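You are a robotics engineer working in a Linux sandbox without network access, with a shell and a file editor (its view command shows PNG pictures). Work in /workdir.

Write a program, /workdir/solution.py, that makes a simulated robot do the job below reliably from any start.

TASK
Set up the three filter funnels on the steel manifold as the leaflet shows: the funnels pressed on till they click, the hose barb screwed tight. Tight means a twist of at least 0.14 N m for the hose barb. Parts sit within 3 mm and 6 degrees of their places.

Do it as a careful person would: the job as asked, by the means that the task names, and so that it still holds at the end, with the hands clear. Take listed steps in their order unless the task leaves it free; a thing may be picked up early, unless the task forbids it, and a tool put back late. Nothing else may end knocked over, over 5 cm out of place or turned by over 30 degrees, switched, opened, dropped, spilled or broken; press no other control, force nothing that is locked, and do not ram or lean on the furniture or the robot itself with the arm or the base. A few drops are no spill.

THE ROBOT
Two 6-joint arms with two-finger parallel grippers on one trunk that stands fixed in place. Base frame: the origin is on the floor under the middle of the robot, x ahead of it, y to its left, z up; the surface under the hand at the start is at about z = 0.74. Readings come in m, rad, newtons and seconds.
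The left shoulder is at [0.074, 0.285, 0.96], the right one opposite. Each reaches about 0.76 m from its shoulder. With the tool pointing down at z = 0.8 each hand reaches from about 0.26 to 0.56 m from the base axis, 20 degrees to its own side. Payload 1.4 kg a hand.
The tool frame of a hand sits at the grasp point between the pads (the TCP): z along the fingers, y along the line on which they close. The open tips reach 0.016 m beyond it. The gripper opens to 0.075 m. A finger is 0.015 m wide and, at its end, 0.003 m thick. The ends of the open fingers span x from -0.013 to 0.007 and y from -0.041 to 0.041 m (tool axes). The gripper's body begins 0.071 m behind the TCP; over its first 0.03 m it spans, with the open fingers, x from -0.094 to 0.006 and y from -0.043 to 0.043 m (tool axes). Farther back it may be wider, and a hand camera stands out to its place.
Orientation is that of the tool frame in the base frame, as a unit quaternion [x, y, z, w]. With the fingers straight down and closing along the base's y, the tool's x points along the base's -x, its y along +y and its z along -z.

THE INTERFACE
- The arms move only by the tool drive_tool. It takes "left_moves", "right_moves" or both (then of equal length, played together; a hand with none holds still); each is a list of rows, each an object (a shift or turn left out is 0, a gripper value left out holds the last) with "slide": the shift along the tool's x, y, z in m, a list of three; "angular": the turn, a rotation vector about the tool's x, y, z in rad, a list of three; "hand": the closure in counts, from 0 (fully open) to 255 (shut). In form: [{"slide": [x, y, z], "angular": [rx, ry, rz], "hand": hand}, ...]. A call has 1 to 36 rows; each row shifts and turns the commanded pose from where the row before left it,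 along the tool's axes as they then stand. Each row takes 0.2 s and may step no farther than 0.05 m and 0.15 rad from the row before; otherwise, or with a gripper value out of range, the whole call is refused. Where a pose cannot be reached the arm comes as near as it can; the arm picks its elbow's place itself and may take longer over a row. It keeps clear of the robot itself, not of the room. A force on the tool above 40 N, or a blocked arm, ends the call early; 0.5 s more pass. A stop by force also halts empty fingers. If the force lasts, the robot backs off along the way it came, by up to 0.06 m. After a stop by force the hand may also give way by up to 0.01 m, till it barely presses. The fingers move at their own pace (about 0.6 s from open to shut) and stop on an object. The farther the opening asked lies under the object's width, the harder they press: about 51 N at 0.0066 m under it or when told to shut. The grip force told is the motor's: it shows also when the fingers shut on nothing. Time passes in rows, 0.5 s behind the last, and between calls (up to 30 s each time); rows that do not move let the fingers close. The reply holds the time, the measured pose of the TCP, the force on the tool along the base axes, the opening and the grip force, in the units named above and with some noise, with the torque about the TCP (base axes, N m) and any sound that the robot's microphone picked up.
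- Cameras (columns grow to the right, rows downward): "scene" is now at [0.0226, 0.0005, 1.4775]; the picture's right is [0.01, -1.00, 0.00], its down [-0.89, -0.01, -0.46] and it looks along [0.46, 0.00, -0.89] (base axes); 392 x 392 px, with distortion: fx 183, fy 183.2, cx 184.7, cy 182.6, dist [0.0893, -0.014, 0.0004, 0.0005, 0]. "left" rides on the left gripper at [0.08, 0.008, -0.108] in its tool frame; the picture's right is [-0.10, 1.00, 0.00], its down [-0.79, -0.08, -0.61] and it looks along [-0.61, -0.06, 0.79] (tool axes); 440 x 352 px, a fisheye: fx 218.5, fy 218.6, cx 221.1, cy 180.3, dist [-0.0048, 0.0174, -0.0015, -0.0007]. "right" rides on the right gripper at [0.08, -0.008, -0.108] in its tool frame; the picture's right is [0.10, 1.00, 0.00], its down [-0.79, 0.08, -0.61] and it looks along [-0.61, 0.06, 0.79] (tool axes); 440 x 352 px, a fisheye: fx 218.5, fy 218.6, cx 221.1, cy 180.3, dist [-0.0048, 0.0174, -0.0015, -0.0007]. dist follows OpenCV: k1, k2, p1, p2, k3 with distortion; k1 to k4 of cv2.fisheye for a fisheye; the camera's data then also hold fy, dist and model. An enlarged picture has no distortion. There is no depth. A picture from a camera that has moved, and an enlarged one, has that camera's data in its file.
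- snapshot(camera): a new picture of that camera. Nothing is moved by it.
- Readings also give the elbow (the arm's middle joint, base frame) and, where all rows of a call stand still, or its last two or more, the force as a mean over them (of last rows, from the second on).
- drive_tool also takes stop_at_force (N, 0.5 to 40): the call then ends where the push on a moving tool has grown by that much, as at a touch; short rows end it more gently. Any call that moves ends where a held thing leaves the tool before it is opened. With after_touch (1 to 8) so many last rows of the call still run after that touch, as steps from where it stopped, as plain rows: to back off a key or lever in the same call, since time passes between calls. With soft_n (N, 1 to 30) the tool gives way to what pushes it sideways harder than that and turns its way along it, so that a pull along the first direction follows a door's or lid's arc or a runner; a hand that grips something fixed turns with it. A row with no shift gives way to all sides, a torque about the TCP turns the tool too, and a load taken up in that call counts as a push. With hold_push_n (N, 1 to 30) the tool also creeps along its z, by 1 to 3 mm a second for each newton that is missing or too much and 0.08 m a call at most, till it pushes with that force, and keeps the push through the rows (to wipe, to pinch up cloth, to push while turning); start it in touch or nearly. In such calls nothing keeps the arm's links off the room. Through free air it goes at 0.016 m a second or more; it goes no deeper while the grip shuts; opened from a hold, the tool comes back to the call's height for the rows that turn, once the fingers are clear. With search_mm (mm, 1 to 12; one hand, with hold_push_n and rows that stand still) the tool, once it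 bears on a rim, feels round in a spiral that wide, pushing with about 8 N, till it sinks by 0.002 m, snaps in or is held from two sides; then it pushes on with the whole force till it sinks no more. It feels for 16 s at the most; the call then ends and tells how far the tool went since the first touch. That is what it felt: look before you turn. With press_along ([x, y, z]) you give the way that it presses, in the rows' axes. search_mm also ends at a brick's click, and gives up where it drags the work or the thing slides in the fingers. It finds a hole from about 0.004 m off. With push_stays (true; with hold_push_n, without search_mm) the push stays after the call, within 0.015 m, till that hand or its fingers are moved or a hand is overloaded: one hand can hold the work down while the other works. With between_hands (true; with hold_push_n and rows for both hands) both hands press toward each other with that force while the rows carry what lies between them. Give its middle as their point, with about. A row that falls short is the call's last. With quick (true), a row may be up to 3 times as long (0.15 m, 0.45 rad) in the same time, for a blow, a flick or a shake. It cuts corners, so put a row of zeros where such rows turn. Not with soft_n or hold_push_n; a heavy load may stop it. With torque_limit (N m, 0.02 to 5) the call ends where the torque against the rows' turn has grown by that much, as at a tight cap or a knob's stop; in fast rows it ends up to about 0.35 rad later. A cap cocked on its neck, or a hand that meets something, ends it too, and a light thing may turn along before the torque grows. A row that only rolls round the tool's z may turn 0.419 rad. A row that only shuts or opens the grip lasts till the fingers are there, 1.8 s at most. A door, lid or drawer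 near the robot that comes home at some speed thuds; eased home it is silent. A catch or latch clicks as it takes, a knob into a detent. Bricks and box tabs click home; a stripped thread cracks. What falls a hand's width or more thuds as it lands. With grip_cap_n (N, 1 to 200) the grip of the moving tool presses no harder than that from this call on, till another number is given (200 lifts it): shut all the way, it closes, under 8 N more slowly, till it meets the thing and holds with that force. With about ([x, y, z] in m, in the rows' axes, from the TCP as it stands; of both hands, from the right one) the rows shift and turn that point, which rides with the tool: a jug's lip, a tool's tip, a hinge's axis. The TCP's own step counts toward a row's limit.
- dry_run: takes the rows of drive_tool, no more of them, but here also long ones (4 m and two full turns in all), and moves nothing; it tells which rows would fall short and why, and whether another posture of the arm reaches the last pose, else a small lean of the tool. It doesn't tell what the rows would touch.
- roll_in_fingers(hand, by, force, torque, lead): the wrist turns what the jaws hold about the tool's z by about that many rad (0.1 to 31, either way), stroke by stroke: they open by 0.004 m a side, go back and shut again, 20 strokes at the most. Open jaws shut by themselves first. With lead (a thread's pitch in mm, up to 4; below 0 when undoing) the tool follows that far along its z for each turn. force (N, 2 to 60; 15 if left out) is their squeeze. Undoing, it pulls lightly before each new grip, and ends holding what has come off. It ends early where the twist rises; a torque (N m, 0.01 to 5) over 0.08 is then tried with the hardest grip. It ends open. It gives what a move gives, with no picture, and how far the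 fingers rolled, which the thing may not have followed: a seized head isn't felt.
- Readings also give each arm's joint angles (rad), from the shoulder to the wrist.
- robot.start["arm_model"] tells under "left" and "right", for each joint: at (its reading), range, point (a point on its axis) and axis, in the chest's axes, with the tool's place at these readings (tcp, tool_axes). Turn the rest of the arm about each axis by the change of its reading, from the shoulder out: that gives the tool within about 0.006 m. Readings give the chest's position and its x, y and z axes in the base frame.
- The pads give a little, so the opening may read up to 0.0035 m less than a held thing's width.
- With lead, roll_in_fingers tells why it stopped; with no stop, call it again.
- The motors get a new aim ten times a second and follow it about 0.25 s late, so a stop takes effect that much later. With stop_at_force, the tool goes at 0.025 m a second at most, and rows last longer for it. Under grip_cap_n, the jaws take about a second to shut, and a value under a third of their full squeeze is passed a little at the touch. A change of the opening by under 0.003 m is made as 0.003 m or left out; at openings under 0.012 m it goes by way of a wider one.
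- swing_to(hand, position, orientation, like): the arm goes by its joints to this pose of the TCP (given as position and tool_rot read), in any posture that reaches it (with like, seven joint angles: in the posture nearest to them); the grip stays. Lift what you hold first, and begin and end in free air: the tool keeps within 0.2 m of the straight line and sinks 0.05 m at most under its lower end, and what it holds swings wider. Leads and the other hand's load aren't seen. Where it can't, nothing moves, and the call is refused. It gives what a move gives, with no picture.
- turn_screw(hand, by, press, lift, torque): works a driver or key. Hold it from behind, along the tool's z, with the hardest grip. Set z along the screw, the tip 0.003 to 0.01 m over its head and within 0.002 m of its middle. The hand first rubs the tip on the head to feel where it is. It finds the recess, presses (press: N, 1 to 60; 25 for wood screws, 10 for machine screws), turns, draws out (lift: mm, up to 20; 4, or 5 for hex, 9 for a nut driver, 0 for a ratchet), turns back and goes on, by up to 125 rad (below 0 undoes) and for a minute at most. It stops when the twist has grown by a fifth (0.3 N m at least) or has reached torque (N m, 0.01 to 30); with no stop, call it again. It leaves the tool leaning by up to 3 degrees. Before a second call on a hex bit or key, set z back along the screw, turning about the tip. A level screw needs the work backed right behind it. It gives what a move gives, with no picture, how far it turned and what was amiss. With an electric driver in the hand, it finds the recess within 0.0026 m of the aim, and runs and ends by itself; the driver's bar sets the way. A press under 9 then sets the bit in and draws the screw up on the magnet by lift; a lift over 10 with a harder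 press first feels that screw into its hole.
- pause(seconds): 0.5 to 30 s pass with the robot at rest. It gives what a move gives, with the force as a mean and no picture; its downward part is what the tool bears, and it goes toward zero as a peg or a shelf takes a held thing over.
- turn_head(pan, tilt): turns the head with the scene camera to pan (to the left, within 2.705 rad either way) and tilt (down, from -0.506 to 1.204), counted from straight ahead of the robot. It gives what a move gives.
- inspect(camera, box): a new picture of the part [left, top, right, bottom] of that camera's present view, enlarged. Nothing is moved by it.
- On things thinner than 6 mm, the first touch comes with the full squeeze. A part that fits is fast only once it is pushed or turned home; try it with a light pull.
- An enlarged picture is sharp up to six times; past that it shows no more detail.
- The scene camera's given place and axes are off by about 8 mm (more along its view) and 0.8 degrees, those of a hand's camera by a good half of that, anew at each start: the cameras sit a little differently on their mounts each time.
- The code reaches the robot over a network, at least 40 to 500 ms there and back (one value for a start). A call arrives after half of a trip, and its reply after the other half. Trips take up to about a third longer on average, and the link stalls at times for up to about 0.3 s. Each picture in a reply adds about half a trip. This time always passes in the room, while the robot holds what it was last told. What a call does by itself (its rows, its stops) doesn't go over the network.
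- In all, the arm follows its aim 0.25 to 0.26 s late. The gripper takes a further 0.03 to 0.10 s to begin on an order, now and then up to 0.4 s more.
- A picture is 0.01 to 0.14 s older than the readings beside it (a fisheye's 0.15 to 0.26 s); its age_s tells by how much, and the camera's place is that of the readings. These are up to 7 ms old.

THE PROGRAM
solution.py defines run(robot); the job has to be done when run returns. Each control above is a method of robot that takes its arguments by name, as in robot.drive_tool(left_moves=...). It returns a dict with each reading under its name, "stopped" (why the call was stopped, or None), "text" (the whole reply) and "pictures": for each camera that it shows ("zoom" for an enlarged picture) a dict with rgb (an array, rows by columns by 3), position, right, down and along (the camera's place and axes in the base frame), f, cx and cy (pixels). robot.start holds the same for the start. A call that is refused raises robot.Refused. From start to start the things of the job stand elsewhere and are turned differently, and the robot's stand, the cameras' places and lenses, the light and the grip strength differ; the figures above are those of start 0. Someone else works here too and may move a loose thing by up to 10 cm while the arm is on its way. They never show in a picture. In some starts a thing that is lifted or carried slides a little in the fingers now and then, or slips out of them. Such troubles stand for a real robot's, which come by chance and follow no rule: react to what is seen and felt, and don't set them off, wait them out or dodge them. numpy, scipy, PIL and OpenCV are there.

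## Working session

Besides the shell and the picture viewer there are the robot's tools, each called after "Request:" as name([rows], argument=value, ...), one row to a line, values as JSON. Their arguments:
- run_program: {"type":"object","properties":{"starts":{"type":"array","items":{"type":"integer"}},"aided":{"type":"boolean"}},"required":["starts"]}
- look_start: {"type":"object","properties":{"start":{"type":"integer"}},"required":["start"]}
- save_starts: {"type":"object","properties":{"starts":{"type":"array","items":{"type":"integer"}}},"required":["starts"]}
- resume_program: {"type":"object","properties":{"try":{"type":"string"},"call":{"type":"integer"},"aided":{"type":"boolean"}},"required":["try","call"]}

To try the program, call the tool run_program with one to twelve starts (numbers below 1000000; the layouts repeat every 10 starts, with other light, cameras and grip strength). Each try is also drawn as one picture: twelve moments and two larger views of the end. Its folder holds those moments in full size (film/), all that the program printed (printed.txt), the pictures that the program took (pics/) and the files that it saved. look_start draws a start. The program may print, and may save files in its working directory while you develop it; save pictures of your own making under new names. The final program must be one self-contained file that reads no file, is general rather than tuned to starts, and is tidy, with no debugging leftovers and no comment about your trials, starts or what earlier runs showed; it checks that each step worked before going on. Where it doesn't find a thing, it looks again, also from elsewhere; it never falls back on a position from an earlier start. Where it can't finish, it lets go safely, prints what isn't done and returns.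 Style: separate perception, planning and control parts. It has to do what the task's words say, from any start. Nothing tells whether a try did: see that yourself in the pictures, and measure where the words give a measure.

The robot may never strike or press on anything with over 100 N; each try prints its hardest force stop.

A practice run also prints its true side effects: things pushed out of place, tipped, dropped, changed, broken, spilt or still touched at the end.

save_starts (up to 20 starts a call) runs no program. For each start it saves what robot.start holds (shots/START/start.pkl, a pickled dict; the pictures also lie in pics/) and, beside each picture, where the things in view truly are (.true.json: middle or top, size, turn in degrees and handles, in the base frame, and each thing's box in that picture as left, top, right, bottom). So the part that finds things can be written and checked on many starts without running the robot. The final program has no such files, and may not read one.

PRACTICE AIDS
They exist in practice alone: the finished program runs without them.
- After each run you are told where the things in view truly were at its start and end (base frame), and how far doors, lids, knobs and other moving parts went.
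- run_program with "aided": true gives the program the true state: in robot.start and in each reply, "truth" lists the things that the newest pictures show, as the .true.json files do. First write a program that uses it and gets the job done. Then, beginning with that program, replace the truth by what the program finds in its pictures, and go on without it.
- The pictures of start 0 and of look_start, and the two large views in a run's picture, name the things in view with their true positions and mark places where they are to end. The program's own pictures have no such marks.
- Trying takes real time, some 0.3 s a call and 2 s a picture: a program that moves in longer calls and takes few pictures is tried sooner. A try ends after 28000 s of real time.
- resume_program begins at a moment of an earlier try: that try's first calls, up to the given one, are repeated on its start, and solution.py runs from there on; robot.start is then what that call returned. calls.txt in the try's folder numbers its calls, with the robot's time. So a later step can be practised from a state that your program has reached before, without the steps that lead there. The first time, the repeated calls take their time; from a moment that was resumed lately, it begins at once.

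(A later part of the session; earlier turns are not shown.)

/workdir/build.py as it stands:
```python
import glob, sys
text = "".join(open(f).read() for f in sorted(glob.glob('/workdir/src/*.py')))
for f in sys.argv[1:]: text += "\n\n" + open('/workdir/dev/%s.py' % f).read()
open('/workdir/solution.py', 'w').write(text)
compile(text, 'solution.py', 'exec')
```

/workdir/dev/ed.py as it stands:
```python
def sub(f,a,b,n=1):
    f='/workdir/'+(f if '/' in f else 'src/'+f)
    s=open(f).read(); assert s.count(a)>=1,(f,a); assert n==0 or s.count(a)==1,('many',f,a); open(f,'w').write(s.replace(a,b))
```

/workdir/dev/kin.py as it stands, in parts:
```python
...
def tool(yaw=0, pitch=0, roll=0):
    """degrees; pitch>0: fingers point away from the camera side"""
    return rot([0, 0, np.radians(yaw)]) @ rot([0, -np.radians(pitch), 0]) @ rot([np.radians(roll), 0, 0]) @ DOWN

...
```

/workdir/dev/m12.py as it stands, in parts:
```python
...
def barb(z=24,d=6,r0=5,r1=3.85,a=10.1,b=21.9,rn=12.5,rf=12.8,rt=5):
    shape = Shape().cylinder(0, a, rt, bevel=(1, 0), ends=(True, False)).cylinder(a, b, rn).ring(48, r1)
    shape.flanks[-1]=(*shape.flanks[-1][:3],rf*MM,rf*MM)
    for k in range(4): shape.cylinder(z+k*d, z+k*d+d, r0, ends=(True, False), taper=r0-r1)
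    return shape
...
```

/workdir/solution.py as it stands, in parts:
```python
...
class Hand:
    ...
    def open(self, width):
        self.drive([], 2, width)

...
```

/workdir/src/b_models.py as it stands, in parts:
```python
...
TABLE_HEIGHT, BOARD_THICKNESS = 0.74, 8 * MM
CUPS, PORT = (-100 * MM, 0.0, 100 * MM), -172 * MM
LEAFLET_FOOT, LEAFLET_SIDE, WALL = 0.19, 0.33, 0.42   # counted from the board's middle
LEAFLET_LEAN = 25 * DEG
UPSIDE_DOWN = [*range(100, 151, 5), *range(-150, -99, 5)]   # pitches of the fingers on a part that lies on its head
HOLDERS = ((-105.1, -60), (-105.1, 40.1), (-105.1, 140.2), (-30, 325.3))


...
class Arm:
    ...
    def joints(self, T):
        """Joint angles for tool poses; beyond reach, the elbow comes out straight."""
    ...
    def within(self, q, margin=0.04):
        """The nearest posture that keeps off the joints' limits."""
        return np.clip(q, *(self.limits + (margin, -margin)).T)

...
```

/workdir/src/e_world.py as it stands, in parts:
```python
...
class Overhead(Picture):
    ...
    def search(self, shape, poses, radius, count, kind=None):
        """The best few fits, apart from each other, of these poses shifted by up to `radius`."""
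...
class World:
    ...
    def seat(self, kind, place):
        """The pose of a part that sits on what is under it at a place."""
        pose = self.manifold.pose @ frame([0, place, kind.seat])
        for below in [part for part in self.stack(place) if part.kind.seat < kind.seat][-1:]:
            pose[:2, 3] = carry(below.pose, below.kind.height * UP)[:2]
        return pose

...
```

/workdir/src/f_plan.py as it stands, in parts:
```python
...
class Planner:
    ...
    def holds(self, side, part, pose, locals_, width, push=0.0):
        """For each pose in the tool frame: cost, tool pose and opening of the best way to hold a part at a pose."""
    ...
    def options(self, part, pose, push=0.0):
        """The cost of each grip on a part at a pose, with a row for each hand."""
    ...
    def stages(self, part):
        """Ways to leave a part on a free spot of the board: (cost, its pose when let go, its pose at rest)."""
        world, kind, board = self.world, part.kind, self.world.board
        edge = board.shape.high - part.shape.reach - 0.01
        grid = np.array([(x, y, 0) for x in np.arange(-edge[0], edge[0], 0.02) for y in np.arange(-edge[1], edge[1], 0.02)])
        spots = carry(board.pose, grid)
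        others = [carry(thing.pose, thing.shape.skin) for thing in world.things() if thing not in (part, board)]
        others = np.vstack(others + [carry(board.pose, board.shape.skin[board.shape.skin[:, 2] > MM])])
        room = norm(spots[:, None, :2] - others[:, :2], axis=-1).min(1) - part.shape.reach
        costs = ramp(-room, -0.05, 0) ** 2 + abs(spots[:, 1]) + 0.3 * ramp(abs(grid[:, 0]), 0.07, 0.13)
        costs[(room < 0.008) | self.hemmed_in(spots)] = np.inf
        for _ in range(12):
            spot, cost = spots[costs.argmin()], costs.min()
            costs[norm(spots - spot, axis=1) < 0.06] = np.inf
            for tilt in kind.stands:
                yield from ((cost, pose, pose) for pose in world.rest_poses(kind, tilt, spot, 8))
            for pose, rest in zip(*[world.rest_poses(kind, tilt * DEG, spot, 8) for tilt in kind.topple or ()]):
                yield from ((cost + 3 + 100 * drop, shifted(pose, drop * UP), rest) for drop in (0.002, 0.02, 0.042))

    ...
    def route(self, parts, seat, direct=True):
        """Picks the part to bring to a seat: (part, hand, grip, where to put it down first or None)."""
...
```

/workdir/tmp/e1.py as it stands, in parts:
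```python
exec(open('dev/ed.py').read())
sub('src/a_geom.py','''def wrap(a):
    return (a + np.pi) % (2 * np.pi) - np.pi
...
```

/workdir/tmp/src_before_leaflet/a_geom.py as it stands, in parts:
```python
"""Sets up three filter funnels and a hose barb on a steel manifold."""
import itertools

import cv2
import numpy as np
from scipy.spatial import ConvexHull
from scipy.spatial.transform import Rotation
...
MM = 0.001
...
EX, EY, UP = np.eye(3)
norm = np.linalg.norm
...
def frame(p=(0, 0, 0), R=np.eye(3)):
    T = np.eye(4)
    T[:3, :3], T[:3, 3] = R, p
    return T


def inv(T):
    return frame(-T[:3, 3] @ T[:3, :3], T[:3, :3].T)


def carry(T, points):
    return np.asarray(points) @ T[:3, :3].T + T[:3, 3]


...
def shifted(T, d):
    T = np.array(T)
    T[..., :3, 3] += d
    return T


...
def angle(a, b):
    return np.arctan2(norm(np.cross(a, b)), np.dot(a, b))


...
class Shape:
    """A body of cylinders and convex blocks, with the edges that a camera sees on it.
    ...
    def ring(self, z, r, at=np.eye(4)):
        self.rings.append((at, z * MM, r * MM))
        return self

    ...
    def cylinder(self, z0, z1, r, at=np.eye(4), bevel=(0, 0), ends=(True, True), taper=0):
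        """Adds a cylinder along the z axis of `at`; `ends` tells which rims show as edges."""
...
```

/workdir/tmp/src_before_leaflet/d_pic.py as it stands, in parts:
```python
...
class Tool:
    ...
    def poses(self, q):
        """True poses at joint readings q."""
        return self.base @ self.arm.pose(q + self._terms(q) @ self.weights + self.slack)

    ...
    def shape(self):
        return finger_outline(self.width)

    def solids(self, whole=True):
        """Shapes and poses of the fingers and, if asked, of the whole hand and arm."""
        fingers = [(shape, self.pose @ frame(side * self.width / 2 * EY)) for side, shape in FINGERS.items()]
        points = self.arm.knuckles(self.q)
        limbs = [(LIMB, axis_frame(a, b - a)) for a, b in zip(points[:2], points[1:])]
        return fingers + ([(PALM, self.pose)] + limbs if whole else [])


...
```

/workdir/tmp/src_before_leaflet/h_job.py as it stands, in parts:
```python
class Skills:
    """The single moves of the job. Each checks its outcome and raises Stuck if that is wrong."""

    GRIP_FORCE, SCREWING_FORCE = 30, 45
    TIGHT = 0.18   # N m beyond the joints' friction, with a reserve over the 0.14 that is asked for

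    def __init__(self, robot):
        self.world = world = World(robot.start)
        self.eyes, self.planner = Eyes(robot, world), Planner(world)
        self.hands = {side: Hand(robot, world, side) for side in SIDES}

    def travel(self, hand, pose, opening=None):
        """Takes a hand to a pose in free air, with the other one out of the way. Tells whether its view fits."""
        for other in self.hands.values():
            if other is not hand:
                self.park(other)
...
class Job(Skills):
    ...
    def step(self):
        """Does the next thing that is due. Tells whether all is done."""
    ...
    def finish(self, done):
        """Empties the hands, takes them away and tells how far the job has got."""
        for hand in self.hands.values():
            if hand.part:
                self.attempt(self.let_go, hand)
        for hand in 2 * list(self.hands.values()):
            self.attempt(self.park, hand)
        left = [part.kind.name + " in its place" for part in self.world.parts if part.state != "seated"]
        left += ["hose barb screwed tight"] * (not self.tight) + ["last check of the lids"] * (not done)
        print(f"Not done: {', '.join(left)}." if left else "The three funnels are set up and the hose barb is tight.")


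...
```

```bash
cd /workdir && for r in 030_start31 030_start36; do grep -n -B14 -A3 "left the tool" runs/$r/printed.txt | cut -c1-230 | head -60; echo ======; done; cat dev/mess.py
```

```text
40-INSERT 0.1 
41-MESS filter base slip [ 399.1 -344.4  835.0] tilt 1
42-Trying again: MESS.
43- <snap 1>  <snap 2> 
44-   pic 21 scene 
45-   pic 22 scene | all q0.95 s0 
46-      confirm 22 filter base True q0.94 s0 t0.99 [ 400.8 -341.8  769.6] tilt 0 
47-PICK filter base right pitch 30 from0 [ 498.3 -317.5  769.8] t 76.8 
48-   pic 23 right | all q0.84 s3 | REVIEW nnel q0.59 sh1.00 | all q0.85 s1 
49-   pic 24 right 
50-      confirm 24 filter base True q0.81 s0 t0.97 [ 498.7 -317.2  770.3] tilt 0 
51-    settle  err [ 0.7  0.2 -0.3] F [-0.1 -0.1 -0.7] w74.2 [ 0 -4  6 -4 -1  1] 
52-    shut  30 F [-0.1 -0.0  0.1] w51.8 [ 0 -3  3 -2  0  1] 
53-  STOP [[41, 688, 1508, 655, 360, 798], [41, 670, 1497, 684, 360, 797], [41, 619, 1465, 767, 360, 796], [40, 625, 1465, 763, 361, 796]] 3 (0,) {} [1.9, 0.3, -0.8] 
54:Trying again: the right arm stopped short: stopped in row 3 (right hand): the held thing left the tool; the commanded pose is now the measured one.
55- <snap 3>  <snap 4> 
56-   pic 25 scene 
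57-   pic 26 scene | all q0.95 s0 
--
318-    settle off [ 1.2 -1.2  7.1] tilt [-0.4  0.2] err [ 1.0 -1.1  4.6] F [-1.4  0.4  0.2] w14.9 [ 0  3  9 -5  1 -2] 
319-    rub off [-1.9  0.8  0.4] tilt [ 0.8 -0.3]  F [ 0.3 -0.1  0.1] w14.9 [-2 -2  4  5 -4  0] 
320-    settle off [ 0.5 -0.3  2.0] tilt [-0.1  0.1] err [ 0.4 -0.2  2.0] F [ 0.1  0.0 -0.2] w14.9 [ 0  0  6 -6  1 -2] 
321-    press off [-1.1  0.0 -0.8] tilt [ 0.2 -0.0] 3.0 F [ 1.0 -0.9  2.2] w14.9 [ 2 17  4 20  0  2] 
322-   pic 111 left | all q0.88 s5 |  lid q0.95 s0 t1.00 h -0.8 
323-    SITS True [-0.4  0.4 -0.8] [0.1 0.0]  <snap 26> 
324-PICK hose barb left pitch -48 from90 [519.8 267.8 761.5] t 783.8 
325-   pic 112 left | all q0.84 s2 | all q0.68 s0 | all q0.73 s0 | all q0.85 s0 
326-   pic 113 left 
327-      confirm 113 hose barb True q0.81 s0 t0.92 [519.5 268.9 762.3] tilt 90 
328-    settle  err [0.5 0.3 1.0] F [0.7 0.3 0.5] w43.7 [ 0  0  4 -6 -6  0] 
329-    shut  30 F [-0.5 -0.2  0.1] w24.6 [ 0  0  3 -5 -4 -2] 
330-PUT [ 362.9 -262.3  760.9] tilt 90 
331-  STOP [[76, 628, 1571, 517, 620, 964], [76, 602, 1526, 589, 619, 964], [-1012, 1115, 704, 634, 367, 451], [75, 500, 1345, 886, 619, 968]] 25 (1,) {'opening': None} [-2.1, 0.1, -1.3] 
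332:Trying again: the left arm stopped short: stopped in row 4 (left hand): the held thing left the tool; the commanded pose is now the measured one.
333- <snap 27>  <snap 28> 
334-   pic 114 scene 
335-   pic 115 scene | all q0.96 s0 
======
362-MESS hose barb slip [418.4 171.8 864.8] tilt 97
363-Trying again: MESS.
364- <snap 31>  <snap 32> 
365-   pic 131 scene 
366-   pic 132 scene | all q0.93 s2 
367-      confirm 132 hose barb True q0.83 s0 t0.93 [464.6 200.5 760.4] tilt 107 
368-PICK hose barb left pitch 120 from107 [464.6 200.5 760.4] t 1027.8 
369-   pic 133 left | all q0.87 s1 | all q0.85 s1 | all q0.88 s0 
370-   pic 134 left 
371-      confirm 134 hose barb True q0.91 s1 t0.97 [463.7 201.1 762.2] tilt 106 
372-    settle  err [-0.4 -0.1  1.0] F [0.1 0.0 0.0] w44.8 [-1  4 -3  0 -3 -1] 
373-    shut  30 F [-0.0 -0.1 -0.0] w24.6 [ 0  2 -1 -1 -2 -1] 
374-PUT [ 405.4 -133.8  760.9] tilt 90 
375-  STOP [[-267, 605, 1477, 821, -117, -596], [-267, 581, 1446, 879, -117, -596], [-877, 1067, 712, 897, 345, 572], [-319, 510, 1368, 1024, -95, -542]] 23 (1,) {'opening': None} [-0.3, 0.0, -1.5] 
376:Trying again: the left arm stopped short: stopped in row 5 (left hand): the held thing left the tool; the commanded pose is now the measured one.
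377- <snap 33>  <snap 34> 
378-   pic 135 scene 
379-   pic 136 scene | all q0.94 s0 
======
# dev only: lets go of carried parts now and then, to exercise the recovery code
_travel=Skills.travel; DROPS={}; RNG=[]
CAP[0]=3000
def _travel2(s,hand,pose,opening=None):
    if not RNG: RNG.append(np.random.default_rng(int(s.world.lenses['scene'].rgb.sum())))
    rng=RNG[0]; part=hand.part
    if part is not None and norm((pose-hand.tool.pose)[:2,3])>.1 and DROPS.get(part.kind,0)<1 and rng.random()<(.5 if part.kind is not BARB else .6):
        DROPS[part.kind]=1
        for o in s.hands.values():
            if o is not hand: s.park(o)
        aims=[hand.aim]
        for c in s.way_to(hand,hand.tool.joints(pose)): aims+=hand.glide(aims[-1],hand.arm.within(c))
        tumble=part.kind in (BASE,SUPPORT,LID) and rng.random()<.7
        k=int(len(aims)*rng.uniform(.25,.6 if tumble else .8))
        if tumble:
            hand.drive(aims[1:k],1); t=hand.tool
            T=np.array([shifted(turned(t.pose,rng.normal(size=3)*1.1,t.pose[:3,3]),rng.uniform(-.04,.05)*UP) for _ in range(1500)]); q=t.joints(T)
            ok=np.flatnonzero((s.planner.strain(hand.side,q)<4)&(abs(q-t.q).max(1)<2.2))
            for i in sorted(ok,key=lambda i:(T[i]@part.local)[2,2])[:60]:
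                way=np.linspace(t.q,q[i],14)
                if s.planner.freedom(hand.side,way,.075,part,part.local,.008).min()>1 and t.arm.clearance(way).min()>.003:
                    hand.move([q[i]]); break
            at=part.pose; hand.open(min(hand.grip.width+.025,.075))
        else:
            a=np.array(aims[:k+3]); P=hand.arm.pose(a); st=[untwist(inv(x)@y) for x,y in zip(P,P[1:])]
            rows=[{"slide":x[:3].tolist(),"angular":x[3:].tolist()} for x in st][:36]; rows[max(len(rows)-3,0)]['hand']=int(255*(1-min((hand.grip.width+.02)/.075,1)))
            hand.robot.drive_tool(**{hand.side+'_moves':rows}); hand.aim=a[len(rows)]; hand.drive([],1); at=hand.tool.poses(a[max(len(rows)-2,0)])@part.local
        print('\nMESS',part.kind.name,'tumble' if tumble else 'slip',at[:3,3]*1e3,'tilt %.0f'%(angle(at[:3,2],UP)/DEG))
        raise Stuck('MESS')
    return _travel(s,hand,pose,opening)
Skills.travel=_travel2
```

```bash
cd /workdir && sleep 60; cat tmp/o1 tmp/o2; python3 build.py; awk 'length>120{print FILENAME":"FNR": "length}' src/*.py; python3 - <<'E'
import ast,re,collections
s=open('solution.py').read(); t=ast.parse(s)
names=collections.Counter(re.findall(r'[A-Za-z_]\w*',s))
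for n in ast.walk(t):
    if isinstance(n,(ast.FunctionDef,ast.ClassDef)) and names[n.name]<2: print('unused',n.name)
    if isinstance(n,ast.Name) and isinstance(n.ctx,ast.Store) and names[n.id]<2: print('unused var',n.id,n.lineno)
    if isinstance(n,ast.Attribute) and isinstance(n.ctx,ast.Store) and len(re.findall(r'\.'+n.attr+r'\b',s))<2: print('unused attr',n.attr,n.lineno)
    if isinstance(n,ast.FunctionDef):
        used={x.id for x in ast.walk(n) if isinstance(x,ast.Name) and isinstance(x.ctx,ast.Load)}
        for a in n.args.args:
            if a.arg not in used and a.arg!='self': print('unused arg',n.name,a.arg)
        for x in ast.walk(n):
            if isinstance(x,ast.Name) and isinstance(x.ctx,ast.Store) and x.id not in used and x.id!='_': print('unused local',n.name,x.id)
E
grep -n '.\{121,\}' src/*.py; sed -n 326,350p src/d_pic.py
```

```text
0 t34 | r base r40 r25 r15 | upport r20 l20 l-20 | funnel r60 r66 r-48 | el lid l35 l25 l15 | e barb l-60>90>r60 
1 t32 | r base r30 r20 r10 | upport l20 r20 r10 | funnel r30 r60 r78 | el lid r35 l35 l25 | e barb l-90>90>r60 
2 t33 | r base r30 r20 r15 | upport l25 r20 r35 | funnel r-54 r84 r-54 | el lid r25 l40 l30 | e barb l-54>90>r60 
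3 t208 | r base r40 r30 r15 | upport l25 r15 l20 | funnel r78 r78 r-102>91>r54 | el lid l40 l25 l15 | e barb l-60>90>r60 
4 t33 | r base r35 r25 r15 | upport l15 r20 l25 | funnel r54 r54 r-48 | el lid l40 l30 l20 | e barb l114>90>r60 
5 t207 | r base l30 r45 r40 | upport r40 l40 l30 | funnel r60>0>l30 r84 r120>91>r60 | el lid l50 l40 STUCK | e barb l-66>90>l-54>90>r60 
6 t178 | r base r45 r35 r25 | upport r25 l35 l25 | funnel r84 r72 r120>91>r60 | el lid r35 l40 l30 | e barb l120>90>r60 
src/b_models.py:80: 124
src/b_models.py:105: 140
src/d_pic.py:183: 124
src/e_world.py:112: 125
src/e_world.py:124: 121
src/e_world.py:221: 125
src/f_plan.py:115: 124
src/f_plan.py:136: 122
src/f_plan.py:179: 130
src/f_plan.py:184: 122
src/g_ctrl.py:29: 122
src/g_ctrl.py:43: 123
src/h_job.py:41: 123
src/h_job.py:277: 125
unused run
src/b_models.py:80:           Shape().cylinder(0, 7.3, 22.6, ends=(True, False)).cylinder(7.3, 9.7, 28.5).cylinder(9.7, 25, 8, bevel=(0, 1.5)),
src/b_models.py:105:    return shape.cylinder(36, 54, 11, frame(PORT * EY), ends=(False, True)).ring(54, 5.4, frame(PORT * EY)).ring(41, 11.1, frame(PORT * EY))
src/d_pic.py:183:        return norm(self.middle - carry(pose, self.shape.middle)) < distance and angle(self.pose[:3, 2], pose[:3, 2]) < tilt
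src/e_world.py:112:        on_board = self.board.state != "lost" and (abs(carry(inv(self.board.pose), point)) < self.board.shape.high)[:2].all()
src/e_world.py:124:        solids += [solid for side, tool in self.tools.items() if tool is not body for solid in tool.solids(side != name)]
src/e_world.py:221:            found += [(*view.search(kind.shape, poses[k:k + 12], 0.016, 1, kind)[0], rank) for k in range(0, len(poses), 12)]
src/f_plan.py:115:        grid = np.array([(x, y, 0) for x in np.arange(-edge[0], edge[0], 0.02) for y in np.arange(-edge[1], edge[1], 0.02)])
src/f_plan.py:136:                middle = np.mean([part.middle for part in world.parts if part.kind is kind and part.state != "seated"], 0)
src/f_plan.py:179:        return min(self.stages(part), key=lambda stage: stage[0] + self.holds(side, part, stage[1], [part.local], width)[0][0])[1]
src/f_plan.py:184:        q = tool.arm.within(tool.joints(np.array([shifted(tool.pose, -drop * UP) for drop in np.arange(0, 0.4, 4 * MM)])))
src/g_ctrl.py:29:            reply = self.reply = self.robot.drive_tool(**{self.side + "_moves": rows[first:first + self.ROWS]}, **options)
src/g_ctrl.py:43:        rows = 8 * max(norm(steps[:, :3], axis=1).max() / self.ROW_SHIFT, norm(steps[:, 3:], axis=1).max() / self.ROW_TURN)
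src/h_job.py:41:        for x, y, z, yaw, pitch in ((-0.08, 0.2, 0.2, -25, 10), (-0.02, 0.06, 0.17, -70, -15), (-0.03, 0.12, 0.17, 30, 0)):
src/h_job.py:277:                part, side, grip, stage = planner.route([early], world.seat(early.kind, np.median(early.kind.places)), False)

    def _starts(self):
        """Rough fits: samples of the prior, each slid over the picture to where it fits best."""
        zero = np.zeros(len(self.spread))
        u, normals, flow = self._linearise(zero)
        drift = flow.mean(0)
        shifts = drift @ self.spread @ drift.T + 1e-6 * np.eye(2)
        gain = self.spread @ drift.T @ np.linalg.inv(shifts)
        samples = np.random.default_rng(0).standard_normal((400, len(zero))) @ np.linalg.cholesky(self.spread).T
        samples = np.vstack([zero, 1.2 * (samples - samples @ drift.T @ gain.T)])
        few = slice(None, None, 1 + len(u) // 160)
        bends = samples @ np.einsum("nij,ni->nj", flow[few], normals[few]).T
        reach = min(3.5 * np.sqrt(np.linalg.eigvalsh(shifts)[1]) + 1, 150)
        shrink = 1 if reach < 15 else 2 if reach < 50 else 3
        grid = np.arange(-int(reach / shrink), int(reach / shrink) + 1) * shrink
        grid = np.stack(np.meshgrid(grid, grid), -1)
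        unlikely = np.einsum("abi,ij,abj->ab", grid, np.linalg.inv(shifts + np.eye(2)), grid)
        found, apart = [], np.full(len(samples), np.inf)
        while len(found) < 60 and apart.max() > 1.2 * shrink:
            k = np.argmax(apart > max(1.2 * shrink, np.median(apart))) if found else 0
            apart = np.minimum(apart, np.sqrt(np.mean((bends - bends[k]) ** 2, 1)))
            fit = slide_template(self.picture.edge_maps(shrink), direction_bins(normals[few]),
                                 (u + flow @ samples[k])[few] / shrink, len(grid) // 2)
            fit = fit / len(u[few]) - 0.004 * (unlikely + min(samples[k] @ self.prior @ samples[k], 6))
            best = np.unravel_index(fit.argmax(), fit.shape)
```

```bash
cd /workdir && cat > tmp/e.py <<'E'
exec(open('dev/ed.py').read())
sub('b_models.py','''           Shape().cylinder(0, 7.3, 22.6, ends=(True, False)).cylinder(7.3, 9.7, 28.5).cylinder(9.7, 25, 8, bevel=(0, 1.5)),
''','''           Shape().cylinder(0, 7.3, 22.6, ends=(True, False)).cylinder(7.3, 9.7, 28.5)
           .cylinder(9.7, 25, 8, bevel=(0, 1.5)),
''')
sub('b_models.py','''    return shape.cylinder(36, 54, 11, frame(PORT * EY), ends=(False, True)).ring(54, 5.4, frame(PORT * EY)).ring(41, 11.1, frame(PORT * EY))
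''','''    port = frame(PORT * EY)
    return shape.cylinder(36, 54, 11, port, ends=(False, True)).ring(54, 5.4, port).ring(41, 11.1, port)
''')
sub('d_pic.py','''        return norm(self.middle - carry(pose, self.shape.middle)) < distance and angle(self.pose[:3, 2], pose[:3, 2]) < tilt
''','''        return (norm(self.middle - carry(pose, self.shape.middle)) < distance
                and angle(self.pose[:3, 2], pose[:3, 2]) < tilt)
''')
sub('e_world.py','''        on_board = self.board.state != "lost" and (abs(carry(inv(self.board.pose), point)) < self.board.shape.high)[:2].all()
''','''        board = self.board
        on_board = board.state != "lost" and (abs(carry(inv(board.pose), point)) < board.shape.high)[:2].all()
''')
sub('e_world.py','''        solids += [solid for side, tool in self.tools.items() if tool is not body for solid in tool.solids(side != name)]
''','''        for side, tool in self.tools.items():
            if tool is not body:
                solids += tool.solids(whole=side != name)
''')
sub('e_world.py','''            found += [(*view.search(kind.shape, poses[k:k + 12], 0.016, 1, kind)[0], rank) for k in range(0, len(poses), 12)]
''','''            for k in range(0, len(poses), 12):
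                found.append((*view.search(kind.shape, poses[k:k + 12], 0.016, 1, kind)[0], rank))
''')
sub('f_plan.py','''        edge = board.shape.high - part.shape.reach - 0.01
        grid = np.array([(x, y, 0) for x in np.arange(-edge[0], edge[0], 0.02) for y in np.arange(-edge[1], edge[1], 0.02)])
''','''        xs, ys = (np.arange(-edge, edge, 0.02) for edge in board.shape.high[:2] - part.shape.reach - 0.01)
        grid = np.array([(x, y, 0) for x in xs for y in ys])
''')
sub('f_plan.py','''                middle = np.mean([part.middle for part in world.parts if part.kind is kind and part.state != "seated"], 0)
                return kind, max(places, key=lambda place: norm(world.seat(kind, place)[:3, 3] - middle))
''','''                waiting = [part.middle for part in world.parts if part.kind is kind and part.state != "seated"]
                return kind, max(places, key=lambda place: norm(world.seat(kind, place)[:3, 3] - np.mean(waiting, 0)))
''')
sub('f_plan.py','''        return min(self.stages(part), key=lambda stage: stage[0] + self.holds(side, part, stage[1], [part.local], width)[0][0])[1]
''','''        stages = [(cost + self.holds(side, part, pose, [part.local], width)[0][0], pose)
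                  for cost, pose, _ in self.stages(part)]
        return min(stages, key=lambda stage: stage[0])[1]
''')
sub('f_plan.py','''        q = tool.arm.within(tool.joints(np.array([shifted(tool.pose, -drop * UP) for drop in np.arange(0, 0.4, 4 * MM)])))
''','''        poses = np.array([shifted(tool.pose, -drop * UP) for drop in np.arange(0, 0.4, 4 * MM)])
        q = tool.arm.within(tool.joints(poses))
''')
sub('g_ctrl.py','''            reply = self.reply = self.robot.drive_tool(**{self.side + "_moves": rows[first:first + self.ROWS]}, **options)
''','''            options[self.side + "_moves"] = rows[first:first + self.ROWS]
            reply = self.reply = self.robot.drive_tool(**options)
''')
sub('g_ctrl.py','''        rows = 8 * max(norm(steps[:, :3], axis=1).max() / self.ROW_SHIFT, norm(steps[:, 3:], axis=1).max() / self.ROW_TURN)
''','''        shift, turn = norm(steps.reshape(-1, 2, 3), axis=2).max(0)
        rows = len(steps) * max(shift / self.ROW_SHIFT, turn / self.ROW_TURN)
''')
sub('h_job.py','''        for x, y, z, yaw, pitch in ((-0.08, 0.2, 0.2, -25, 10), (-0.02, 0.06, 0.17, -70, -15), (-0.03, 0.12, 0.17, 30, 0)):
''','''        for x, y, z, yaw, pitch in self.LOOKOUTS:
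''')
sub('h_job.py','''over the 0.14 that is asked for
''','''over the 0.14 that is asked for
    # Where a hand is calibrated: its place over the board, its yaw and its pitch.
    LOOKOUTS = ((-0.08, 0.2, 0.2, -25, 10), (-0.02, 0.06, 0.17, -70, -15), (-0.03, 0.12, 0.17, 30, 0))
''')
sub('h_job.py','''                part, side, grip, stage = planner.route([early], world.seat(early.kind, np.median(early.kind.places)), False)
''','''                seat = world.seat(early.kind, np.median(early.kind.places))
                part, side, grip, stage = planner.route([early], seat, direct=False)
''')
sub('h_job.py','''        left = [part.kind.name + " in its place" for part in self.world.parts if part.state != "seated"]
''','''        unfitted = Counter(part.kind.name for part in self.world.parts if part.state != "seated")
        left = [f"{count} x {name} fitted" for name, count in unfitted.items()]
''')
sub('a_geom.py','import itertools\n','import itertools\nfrom collections import Counter\n')
sub('a_geom.py','"""Sets up three filter funnels and a hose barb on a steel manifold."""','''"""Sets up three filter funnels and a hose barb on a steel manifold.

The leaflet's order is: filter bases, filter supports, funnels (pressed till they click), lids, hose barb.
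Perception fits models of the kit to the edges in the pictures and learns the errors of the arms as it goes.
Planning chooses hand, grip and path for each part. Control drives the soft arms and checks every step.
"""''')
sub('b_models.py','''CUPS, PORT = (-100 * MM, 0.0, 100 * MM), -172 * MM
''','''CUPS, PORT = (-100 * MM, 0.0, 100 * MM), -172 * MM     # along the manifold, from its middle cup
''')
sub('b_models.py','''HOLDERS = ((-105.1, -60), (-105.1, 40.1), (-105.1, 140.2), (-30, 325.3))
''','''HOLDERS = ((-105.1, -60), (-105.1, 40.1), (-105.1, 140.2), (-30, 325.3))   # small blocks built onto the board, in mm
''')
E
python3 tmp/e.py; awk 'length>120{print FILENAME":"FNR": "length}' src/*.py; python3 build.py log; cat build.py dev/s.sh
```

```text
import glob, sys
text = "".join(open(f).read() for f in sorted(glob.glob('/workdir/src/*.py')))
for f in sys.argv[1:]: text += "\n\n" + open('/workdir/dev/%s.py' % f).read()
open('/workdir/solution.py', 'w').write(text)
compile(text, 'solution.py', 'exec')
#!/bin/bash
# short digest of runs: dev/s.sh 020
for d in runs/$1*; do echo "== $d"; grep -oE "^MESS.*|^PICK.* t [0-9.]+|^PUT[^t]*tilt [0-9]+|Trying again.*|Going on.*|Not done.*|SITS False.*|The three.*|Traceback.*|HEARD [a-z]+" $d/printed.txt | sed -E 's/PICK (filter|funnel|hose) /\n/; s/ pitch//; s/\[[^]]*\]//; s/Trying again/!!/; s/HEARD //; s/the (right|left) arm stopped short: //; s/(right|left) hand out of reach, approached as far as the arm can: row [0-9, ]+/OOR/; s/\(1 is at the shoulder\).*//; s/; the commanded.*//' | tr '\n' ' ' | sed -E 's/  +/ | /g' | cut -c1-${2:-2500}; echo; done
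```

Request:
run_program(starts=[100,101,102,103,104,105,106,107,108,109])

```text
start 100: the program ran to its end; ended at 950 s after 406 calls; force stops 0; side effects: none; picture: runs/031_start100/film.png
truly, at the start (base frame, m): filter base middle [0.492, -0.213, 0.769], turned -90.0 degrees; filter support middle [0.253, 0.174, 0.75], turned -9.0 degrees; funnel lid middle [0.541, 0.265, 0.76], turned 136.0 degrees; filter base middle [0.368, -0.216, 0.769], turned 66.0 degrees; filter support middle [0.325, -0.066, 0.757], turned -177.0 degrees; funnel lid middle [0.285, 0.355, 0.76], turned 65.0 degrees; filter base middle [0.264, -0.25, 0.769], turned 64.0 degrees; filter support middle [0.37, 0.18, 0.757], turned 91.0 degrees; funnel lid middle [0.381, 0.274, 0.76], turned 131.0 degrees; filter funnel middle [0.415, -0.376, 0.768], turned 171.0 degrees; filter funnel middle [0.504, -0.411, 0.768], turned -106.0 degrees; filter funnel middle [0.284, -0.365, 0.773], turned -85.0 degrees; hose barb middle [0.465, 0.462, 0.753], turned -106.0 degrees; blue work board middle [0.427, 0.03, 0.75], turned -90.0 degrees; steel manifold middle [0.477, 0.03, 0.778], turned -90.0 degrees
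truly, at the end (base frame, m): filter base middle [0.477, 0.045, 0.811], turned -67.0 degrees; funnel lid middle [0.476, 0.045, 0.901], turned 113.0 degrees; filter base middle [0.477, 0.145, 0.811], turned 108.0 degrees; funnel lid middle [0.477, 0.145, 0.901], turned -24.0 degrees; funnel lid middle [0.477, -0.055, 0.901], turned 93.0 degrees; filter funnel middle [0.477, -0.056, 0.86], turned -68.0 degrees; filter funnel middle [0.477, 0.145, 0.86], turned 169.0 degrees; filter funnel middle [0.477, 0.045, 0.86], turned 153.0 degrees; hose barb middle [0.477, -0.127, 0.816], turned 48.0 degrees
truly, parts that move: sample intake cupboard right drawer slides from 0 (shut) to 312 (open) mm: 0 at the start, 0 to 0 on the way, 0 at the end
t1.00 | barb q0.83 s0 t1.00 h 0.2 
    shut  45 F [-0.7  0.2  0.1] w24.7 [  1  -3  10 -11  -4   1] M -0.04 M 0.26 
    press off [ 1.9 -0.5  0.6] tilt [-0.8 -0.1] 0 F [ 1.2  0.1 -0.7] w24.7 [ 1 -2 -4  1 -5  4]  <snap 18> 
   pic 115 scene | all q0.92 s10 |  lid q0.92 s0 t1.00 h -0.7 
    SITS True [-0.6  0.3 -0.7] [-0.2 -0.2] 
   pic 116 scene | all q0.92 s4 |  lid q0.92 s0 t1.00 h -0.5 
    SITS True [-1.0 -0.2 -0.5] [-0.1 -0.0] 
   pic 117 scene | all q0.91 s2 |  lid q0.91 s0 t1.00 h -0.2 
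    SITS True [-0.3  0.2 -0.2] [-0.1  0.0] The three funnels are set up and the hose barb is tight.

                                                                                                                                                                                                                                                                                                                                                                                                                                                                                                                                                                                                                                                                                                                                                                                                                                                                                                                                                                                                                                                                                                                                                                                                                                                                                                                                                                                                                                                                                                                                                                                                                                                                                                                                                                                                                                                                                                                                                                            .

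start 101: the program ran to its end; ended at 928 s after 419 calls; force stops 0; side effects: none; picture: runs/031_start101/film.png
truly, at the start (base frame, m): filter base middle [0.492, -0.313, 0.769], turned -90.0 degrees; filter support middle [0.305, 0.011, 0.758], turned -116.0 degrees; funnel lid middle [0.492, 0.175, 0.76], turned -90.0 degrees; filter base middle [0.384, -0.353, 0.769], turned -103.0 degrees; filter support middle [0.263, -0.13, 0.757], turned -89.0 degrees; funnel lid middle [0.399, 0.175, 0.76], turned -90.0 degrees; filter base middle [0.284, -0.288, 0.769], turned 99.0 degrees; filter support middle [0.32, -0.212, 0.757], turned 45.0 degrees; funnel lid middle [0.291, 0.2, 0.76], turned -36.0 degrees; filter funnel middle [0.482, -0.463, 0.773], turned -91.0 degrees; filter funnel middle [0.389, -0.503, 0.768], turned -151.0 degrees; filter funnel middle [0.306, -0.405, 0.783], turned -90.0 degrees; hose barb middle [0.512, 0.27, 0.761], turned -147.0 degrees; blue work board middle [0.427, -0.07, 0.75], turned -90.0 degrees; steel manifold middle [0.477, -0.07, 0.778], turned -90.0 degrees
truly, at the end (base frame, m): filter base middle [0.476, -0.055, 0.811], turned -62.0 degrees; funnel lid middle [0.476, -0.055, 0.901], turned -112.0 degrees; filter base middle [0.477, 0.045, 0.811], turned -58.0 degrees; funnel lid middle [0.476, -0.155, 0.901], turned -120.0 degrees; funnel lid middle [0.477, 0.045, 0.901], turned 9.0 degrees; filter funnel middle [0.476, -0.156, 0.86], turned -132.0 degrees; filter funnel middle [0.476, -0.055, 0.86], turned 165.0 degrees; filter funnel middle [0.477, 0.045, 0.86], turned 3.0 degrees; hose barb middle [0.476, -0.227, 0.816], turned 34.0 degrees
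 t1.00 h 0.3 
    shut  45 F [ 0.2  0.3 -0.3] w24.8 [ 0  4 -5  7  1 -3] M -0.00 M 0.07 M 0.20 M 0.26 M 0.18 M 0.26 
    press off [ 2.8 -0.2  0.2] tilt [-0.3  0.3] 0 F [ 1.0 -0.7  0.1] w24.6 [ 1 -4 -2 -7  3  1]  <snap 19> 
   pic 121 scene | all q0.93 s8 |  lid q0.92 s0 t1.00 h -0.6 
    SITS True [-0.7  0.3 -0.6] [-0.4  0.2] 
   pic 122 scene | all q0.92 s4 |  lid q0.91 s0 t1.00 h -0.5 
    SITS True [-0.4  0.5 -0.5] [-0.1  0.1] 
   pic 123 scene | all q0.90 s2 |  lid q0.91 s0 t1.00 h -0.6 
    SITS True [-0.4  0.2 -0.6] [-0.2  0.1] The three funnels are set up and the hose barb is tight.

                                                                                                                                                                                                                                                                                                                                                                                                                                                                                                                                                                                                                                                                                                                                                                                                                                                                                                                                                                                                                                                                                                                                                                                                                                                                                                                                                                                                                                                                                                                                                                                                                                                                                                                                                                                                                                                                          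                                                                                                  .

start 102: the program ran to its end; ended at 983 s after 456 calls; force stops 0; side effects: none; picture: runs/031_start102/film.png
truly, at the start (base frame, m): filter base middle [0.514, -0.293, 0.769], turned 15.0 degrees; filter support middle [0.332, 0.213, 0.757], turned 170.0 degrees; funnel lid middle [0.492, 0.175, 0.76], turned -90.0 degrees; filter base middle [0.42, -0.33, 0.769], turned 5.0 degrees; filter support middle [0.31, -0.067, 0.757], turned 108.0 degrees; funnel lid middle [0.331, 0.289, 0.76], turned 138.0 degrees; filter base middle [0.341, -0.351, 0.769], turned -157.0 degrees; filter support middle [0.33, -0.444, 0.757], turned -161.0 degrees; funnel lid middle [0.251, 0.061, 0.758], turned 81.0 degrees; filter funnel middle [0.483, -0.498, 0.768], turned 172.0 degrees; filter funnel middle [0.476, -0.416, 0.776], turned 116.0 degrees; filter funnel middle [0.351, -0.214, 0.776], turned -25.0 degrees; hose barb middle [0.46, 0.263, 0.761], turned -124.0 degrees; blue work board middle [0.427, -0.07, 0.75], turned -90.0 degrees; steel manifold middle [0.477, -0.07, 0.778], turned -90.0 degrees
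truly, at the end (base frame, m): filter base middle [0.478, -0.055, 0.811], turned 45.0 degrees; funnel lid middle [0.479, -0.155, 0.901], turned -113.0 degrees; filter base middle [0.477, 0.045, 0.811], turned 51.0 degrees; funnel lid middle [0.478, -0.055, 0.901], turned -178.0 degrees; filter base middle [0.479, -0.155, 0.811], turned -117.0 degrees; funnel lid middle [0.478, 0.046, 0.901], turned 141.0 degrees; filter funnel middle [0.479, -0.155, 0.86], turned -81.0 degrees; filter funnel middle [0.477, 0.045, 0.86], turned 168.0 degrees; filter funnel middle [0.478, -0.055, 0.86], turned 159.0 degrees; hose barb middle [0.48, -0.227, 0.816], turned -110.0 degrees
1 s7 | barb q0.81 s1 t1.00 | barb q0.80 s0 t1.00 h 0.3 
    shut  45 F [0.2 0.3 0.4] w24.9 [-1 -5  9 -9 -2  3] M 0.21 
    press off [1.4 0.3 0.0] tilt [-0.4  0.2] 0 F [-0.1  0.7 -1.7] w24.6 [ 0 -3 -1 -3 -7  5]  <snap 21> 
   pic 127 scene | all q0.90 s4 |  lid q0.94 s0 t1.00 h -0.9 
    SITS True [-0.5 -0.2 -0.9] [-0.1 -0.1] 
   pic 128 scene | all q0.90 s2 |  lid q0.96 s0 t1.00 h -0.7 
    SITS True [-0.5 -0.1 -0.7] [-0.1 -0.1] 
   pic 129 scene | all q0.90 s1 |  lid q0.94 s0 t1.00 h -0.0 
    SITS True [-0.1  0.3 -0.0] [-0.0 -0.0] The three funnels are set up and the hose barb is tight.

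                                                                                                                                                                                                                                                                                                                                                                                                                                                                                                                                                                                                                                                                                                                                                                                                                                                                                                                                                                                                                                                                                                                                                                                                                                                                                                                                                                                                                                                                                                                                                                                                                                                                                                                                                                                                                                                                                                                                                                            .

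start 103: the program ran to its end; ended at 969 s after 409 calls; force stops 0; side effects: none; picture: runs/031_start103/film.png
truly, at the start (base frame, m): filter base middle [0.525, -0.216, 0.769], turned 91.0 degrees; filter support middle [0.3, -0.101, 0.757], turned -142.0 degrees; funnel lid middle [0.492, 0.275, 0.76], turned -90.0 degrees; filter base middle [0.419, -0.225, 0.769], turned 16.0 degrees; filter support middle [0.376, -0.046, 0.757], turned -4.0 degrees; funnel lid middle [0.399, 0.275, 0.76], turned -90.0 degrees; filter base middle [0.326, -0.232, 0.769], turned 175.0 degrees; filter support middle [0.342, 0.21, 0.757], turned 179.0 degrees; funnel lid middle [0.295, 0.301, 0.76], turned -166.0 degrees; filter funnel middle [0.542, -0.394, 0.767], turned -168.0 degrees; filter funnel middle [0.466, -0.343, 0.776], turned 6.0 degrees; filter funnel middle [0.314, -0.317, 0.776], turned -175.0 degrees; hose barb middle [0.504, 0.366, 0.761], turned 134.0 degrees; blue work board middle [0.427, 0.03, 0.75], turned -90.0 degrees; steel manifold middle [0.477, 0.03, 0.778], turned -90.0 degrees
truly, at the end (base frame, m): funnel lid middle [0.475, -0.056, 0.901], turned -127.0 degrees; filter base middle [0.477, 0.145, 0.811], turned 43.0 degrees; funnel lid middle [0.476, 0.045, 0.901], turned -113.0 degrees; filter base middle [0.476, 0.045, 0.811], turned 159.0 degrees; funnel lid middle [0.476, 0.145, 0.901], turned -128.0 degrees; filter funnel middle [0.476, 0.045, 0.86], turned 168.0 degrees; filter funnel middle [0.477, 0.145, 0.86], turned 180.0 degrees; filter funnel middle [0.475, -0.055, 0.86], turned -171.0 degrees; hose barb middle [0.474, -0.128, 0.816], turned -89.0 degrees
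 s0 t0.98 [-1.1 -0.0 -0.2] [-0.2 -0.0] h 0.4 
    shut  45 F [-0.9 -0.0  0.3] w24.7 [ 0  1  3 -8 -1  1] M 0.11 M 0.25 
    press off [0.5 0.4 0.9] tilt [-0.5 -0.1] 0 F [-0.7  0.1 -1.5] w24.8 [-1 -2 -1 -5 -8  5]  <snap 17> 
   pic 117 scene | all q0.92 s3 |  lid q0.95 s0 t1.00 h -0.4 
    SITS True [-0.8 -0.7 -0.4] [-0.2 -0.1] 
   pic 118 scene | all q0.93 s5 |  lid q0.94 s0 t1.00 h -0.4 
    SITS True [-0.4 -0.1 -0.4] [-0.2 -0.0] 
   pic 119 scene | all q0.94 s1 |  lid q0.94 s0 t1.00 h -0.2 
    SITS True [-0.5  0.3 -0.2] [-0.1 -0.0] The three funnels are set up and the hose barb is tight.

                                                                                                                                                                                                                                                                                                                                                                                                                                                                                                                                                                                                                                                                                                                                                                                                                                                                                                                                                                                                                                                                                                                                                                                                                                                                                                                                                                                                                                                                                                                                                                                                                                                                                                                                                                                                                                                                          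                                                                                                  .

start 104: the program ran to its end; ended at 1045 s after 446 calls; force stops 0; side effects: none; picture: runs/031_start104/film.png
truly, at the start (base frame, m): filter base middle [0.579, -0.238, 0.769], turned -3.0 degrees; filter support middle [0.287, 0.09, 0.757], turned -77.0 degrees; funnel lid middle [0.492, 0.225, 0.76], turned -90.0 degrees; filter base middle [0.399, -0.263, 0.769], turned -90.0 degrees; filter support middle [0.271, 0.024, 0.757], turned 82.0 degrees; funnel lid middle [0.348, 0.372, 0.758], turned -2.0 degrees; filter base middle [0.27, -0.228, 0.769], turned -110.0 degrees; filter support middle [0.386, -0.181, 0.757], turned -101.0 degrees; funnel lid middle [0.267, 0.282, 0.76], turned 30.0 degrees; filter funnel middle [0.503, -0.441, 0.768], turned -153.0 degrees; filter funnel middle [0.409, -0.369, 0.776], turned -121.0 degrees; filter funnel middle [0.268, -0.334, 0.775], turned -80.0 degrees; hose barb middle [0.432, 0.37, 0.753], turned 19.0 degrees; blue work board middle [0.427, -0.02, 0.75], turned -90.0 degrees; steel manifold middle [0.477, -0.02, 0.778], turned -90.0 degrees
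truly, at the end (base frame, m): filter base middle [0.478, -0.005, 0.811], turned 15.0 degrees; funnel lid middle [0.478, -0.006, 0.901], turned -85.0 degrees; filter base middle [0.477, 0.095, 0.811], turned -69.0 degrees; funnel lid middle [0.478, -0.105, 0.901], turned -83.0 degrees; filter base middle [0.477, -0.106, 0.811], turned -97.0 degrees; funnel lid middle [0.477, 0.095, 0.901], turned 82.0 degrees; filter funnel middle [0.477, -0.106, 0.86], turned -83.0 degrees; filter funnel middle [0.478, -0.005, 0.86], turned 162.0 degrees; filter funnel middle [0.477, 0.095, 0.86], turned 160.0 degrees; hose barb middle [0.477, -0.177, 0.816], turned 147.0 degrees
| barb q0.81 s0 t1.00 h 0.3 
    shut  45 F [0.0 0.3 0.1] w24.8 [ -1   3 -11  17   1  -6] M 0.05 M 0.15 M 0.23 M 0.28 
    press off [3.3 2.0 0.6] tilt [-1.6 -0.5] 0 F [-1.0 -1.2  0.8] w24.8 [-2 -4 -1 -7 -2  0]  <snap 19> 
   pic 122 scene | all q0.91 s7 |  lid q0.95 s0 t1.00 h -0.4 
    SITS True [ 0.3  0.5 -0.4] [-0.4  0.1] 
   pic 123 scene | all q0.90 s3 |  lid q0.96 s0 t1.00 h -0.2 
    SITS True [-0.2 -0.7 -0.2] [-0.2  0.3] 
   pic 124 scene | all q0.90 s1 |  lid q0.92 s0 t1.00 h -0.5 
    SITS True [-0.6 -0.2 -0.5] [-0.1 -0.0] The three funnels are set up and the hose barb is tight.

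                                                                                                                                                                                                                                                                                                                                                                                                                                                                                                                                                                                                                                                                                                                                                                                                                                                                                                                                                                                                                                                                                                                                                                                                                                                                                                                                                                                                                                                                                                                                                                                                                                                                                                                                                                                                                                                                                                                                                                            .

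start 105: the program ran to its end; ended at 1151 s after 503 calls; force stops 0; side effects: none; picture: runs/031_start105/film.png
truly, at the start (base frame, m): filter base middle [0.635, -0.194, 0.769], turned -159.0 degrees; filter support middle [0.458, 0.188, 0.758], turned 52.0 degrees; funnel lid middle [0.681, 0.086, 0.76], turned 176.0 degrees; filter base middle [0.491, -0.226, 0.769], turned 24.0 degrees; filter support middle [0.392, -0.107, 0.757], turned 95.0 degrees; funnel lid middle [0.517, 0.273, 0.76], turned -96.0 degrees; filter base middle [0.472, -0.048, 0.769], turned 175.0 degrees; filter support middle [0.391, 0.063, 0.758], turned -137.0 degrees; funnel lid middle [0.405, 0.382, 0.76], turned 81.0 degrees; filter funnel middle [0.634, -0.328, 0.776], turned 26.0 degrees; filter funnel middle [0.485, -0.331, 0.776], turned 23.0 degrees; filter funnel middle [0.349, -0.327, 0.773], turned 129.0 degrees; hose barb middle [0.535, 0.413, 0.753], turned 158.0 degrees; blue work board middle [0.527, 0.03, 0.75], turned -90.0 degrees; steel manifold middle [0.577, 0.03, 0.778], turned -90.0 degrees
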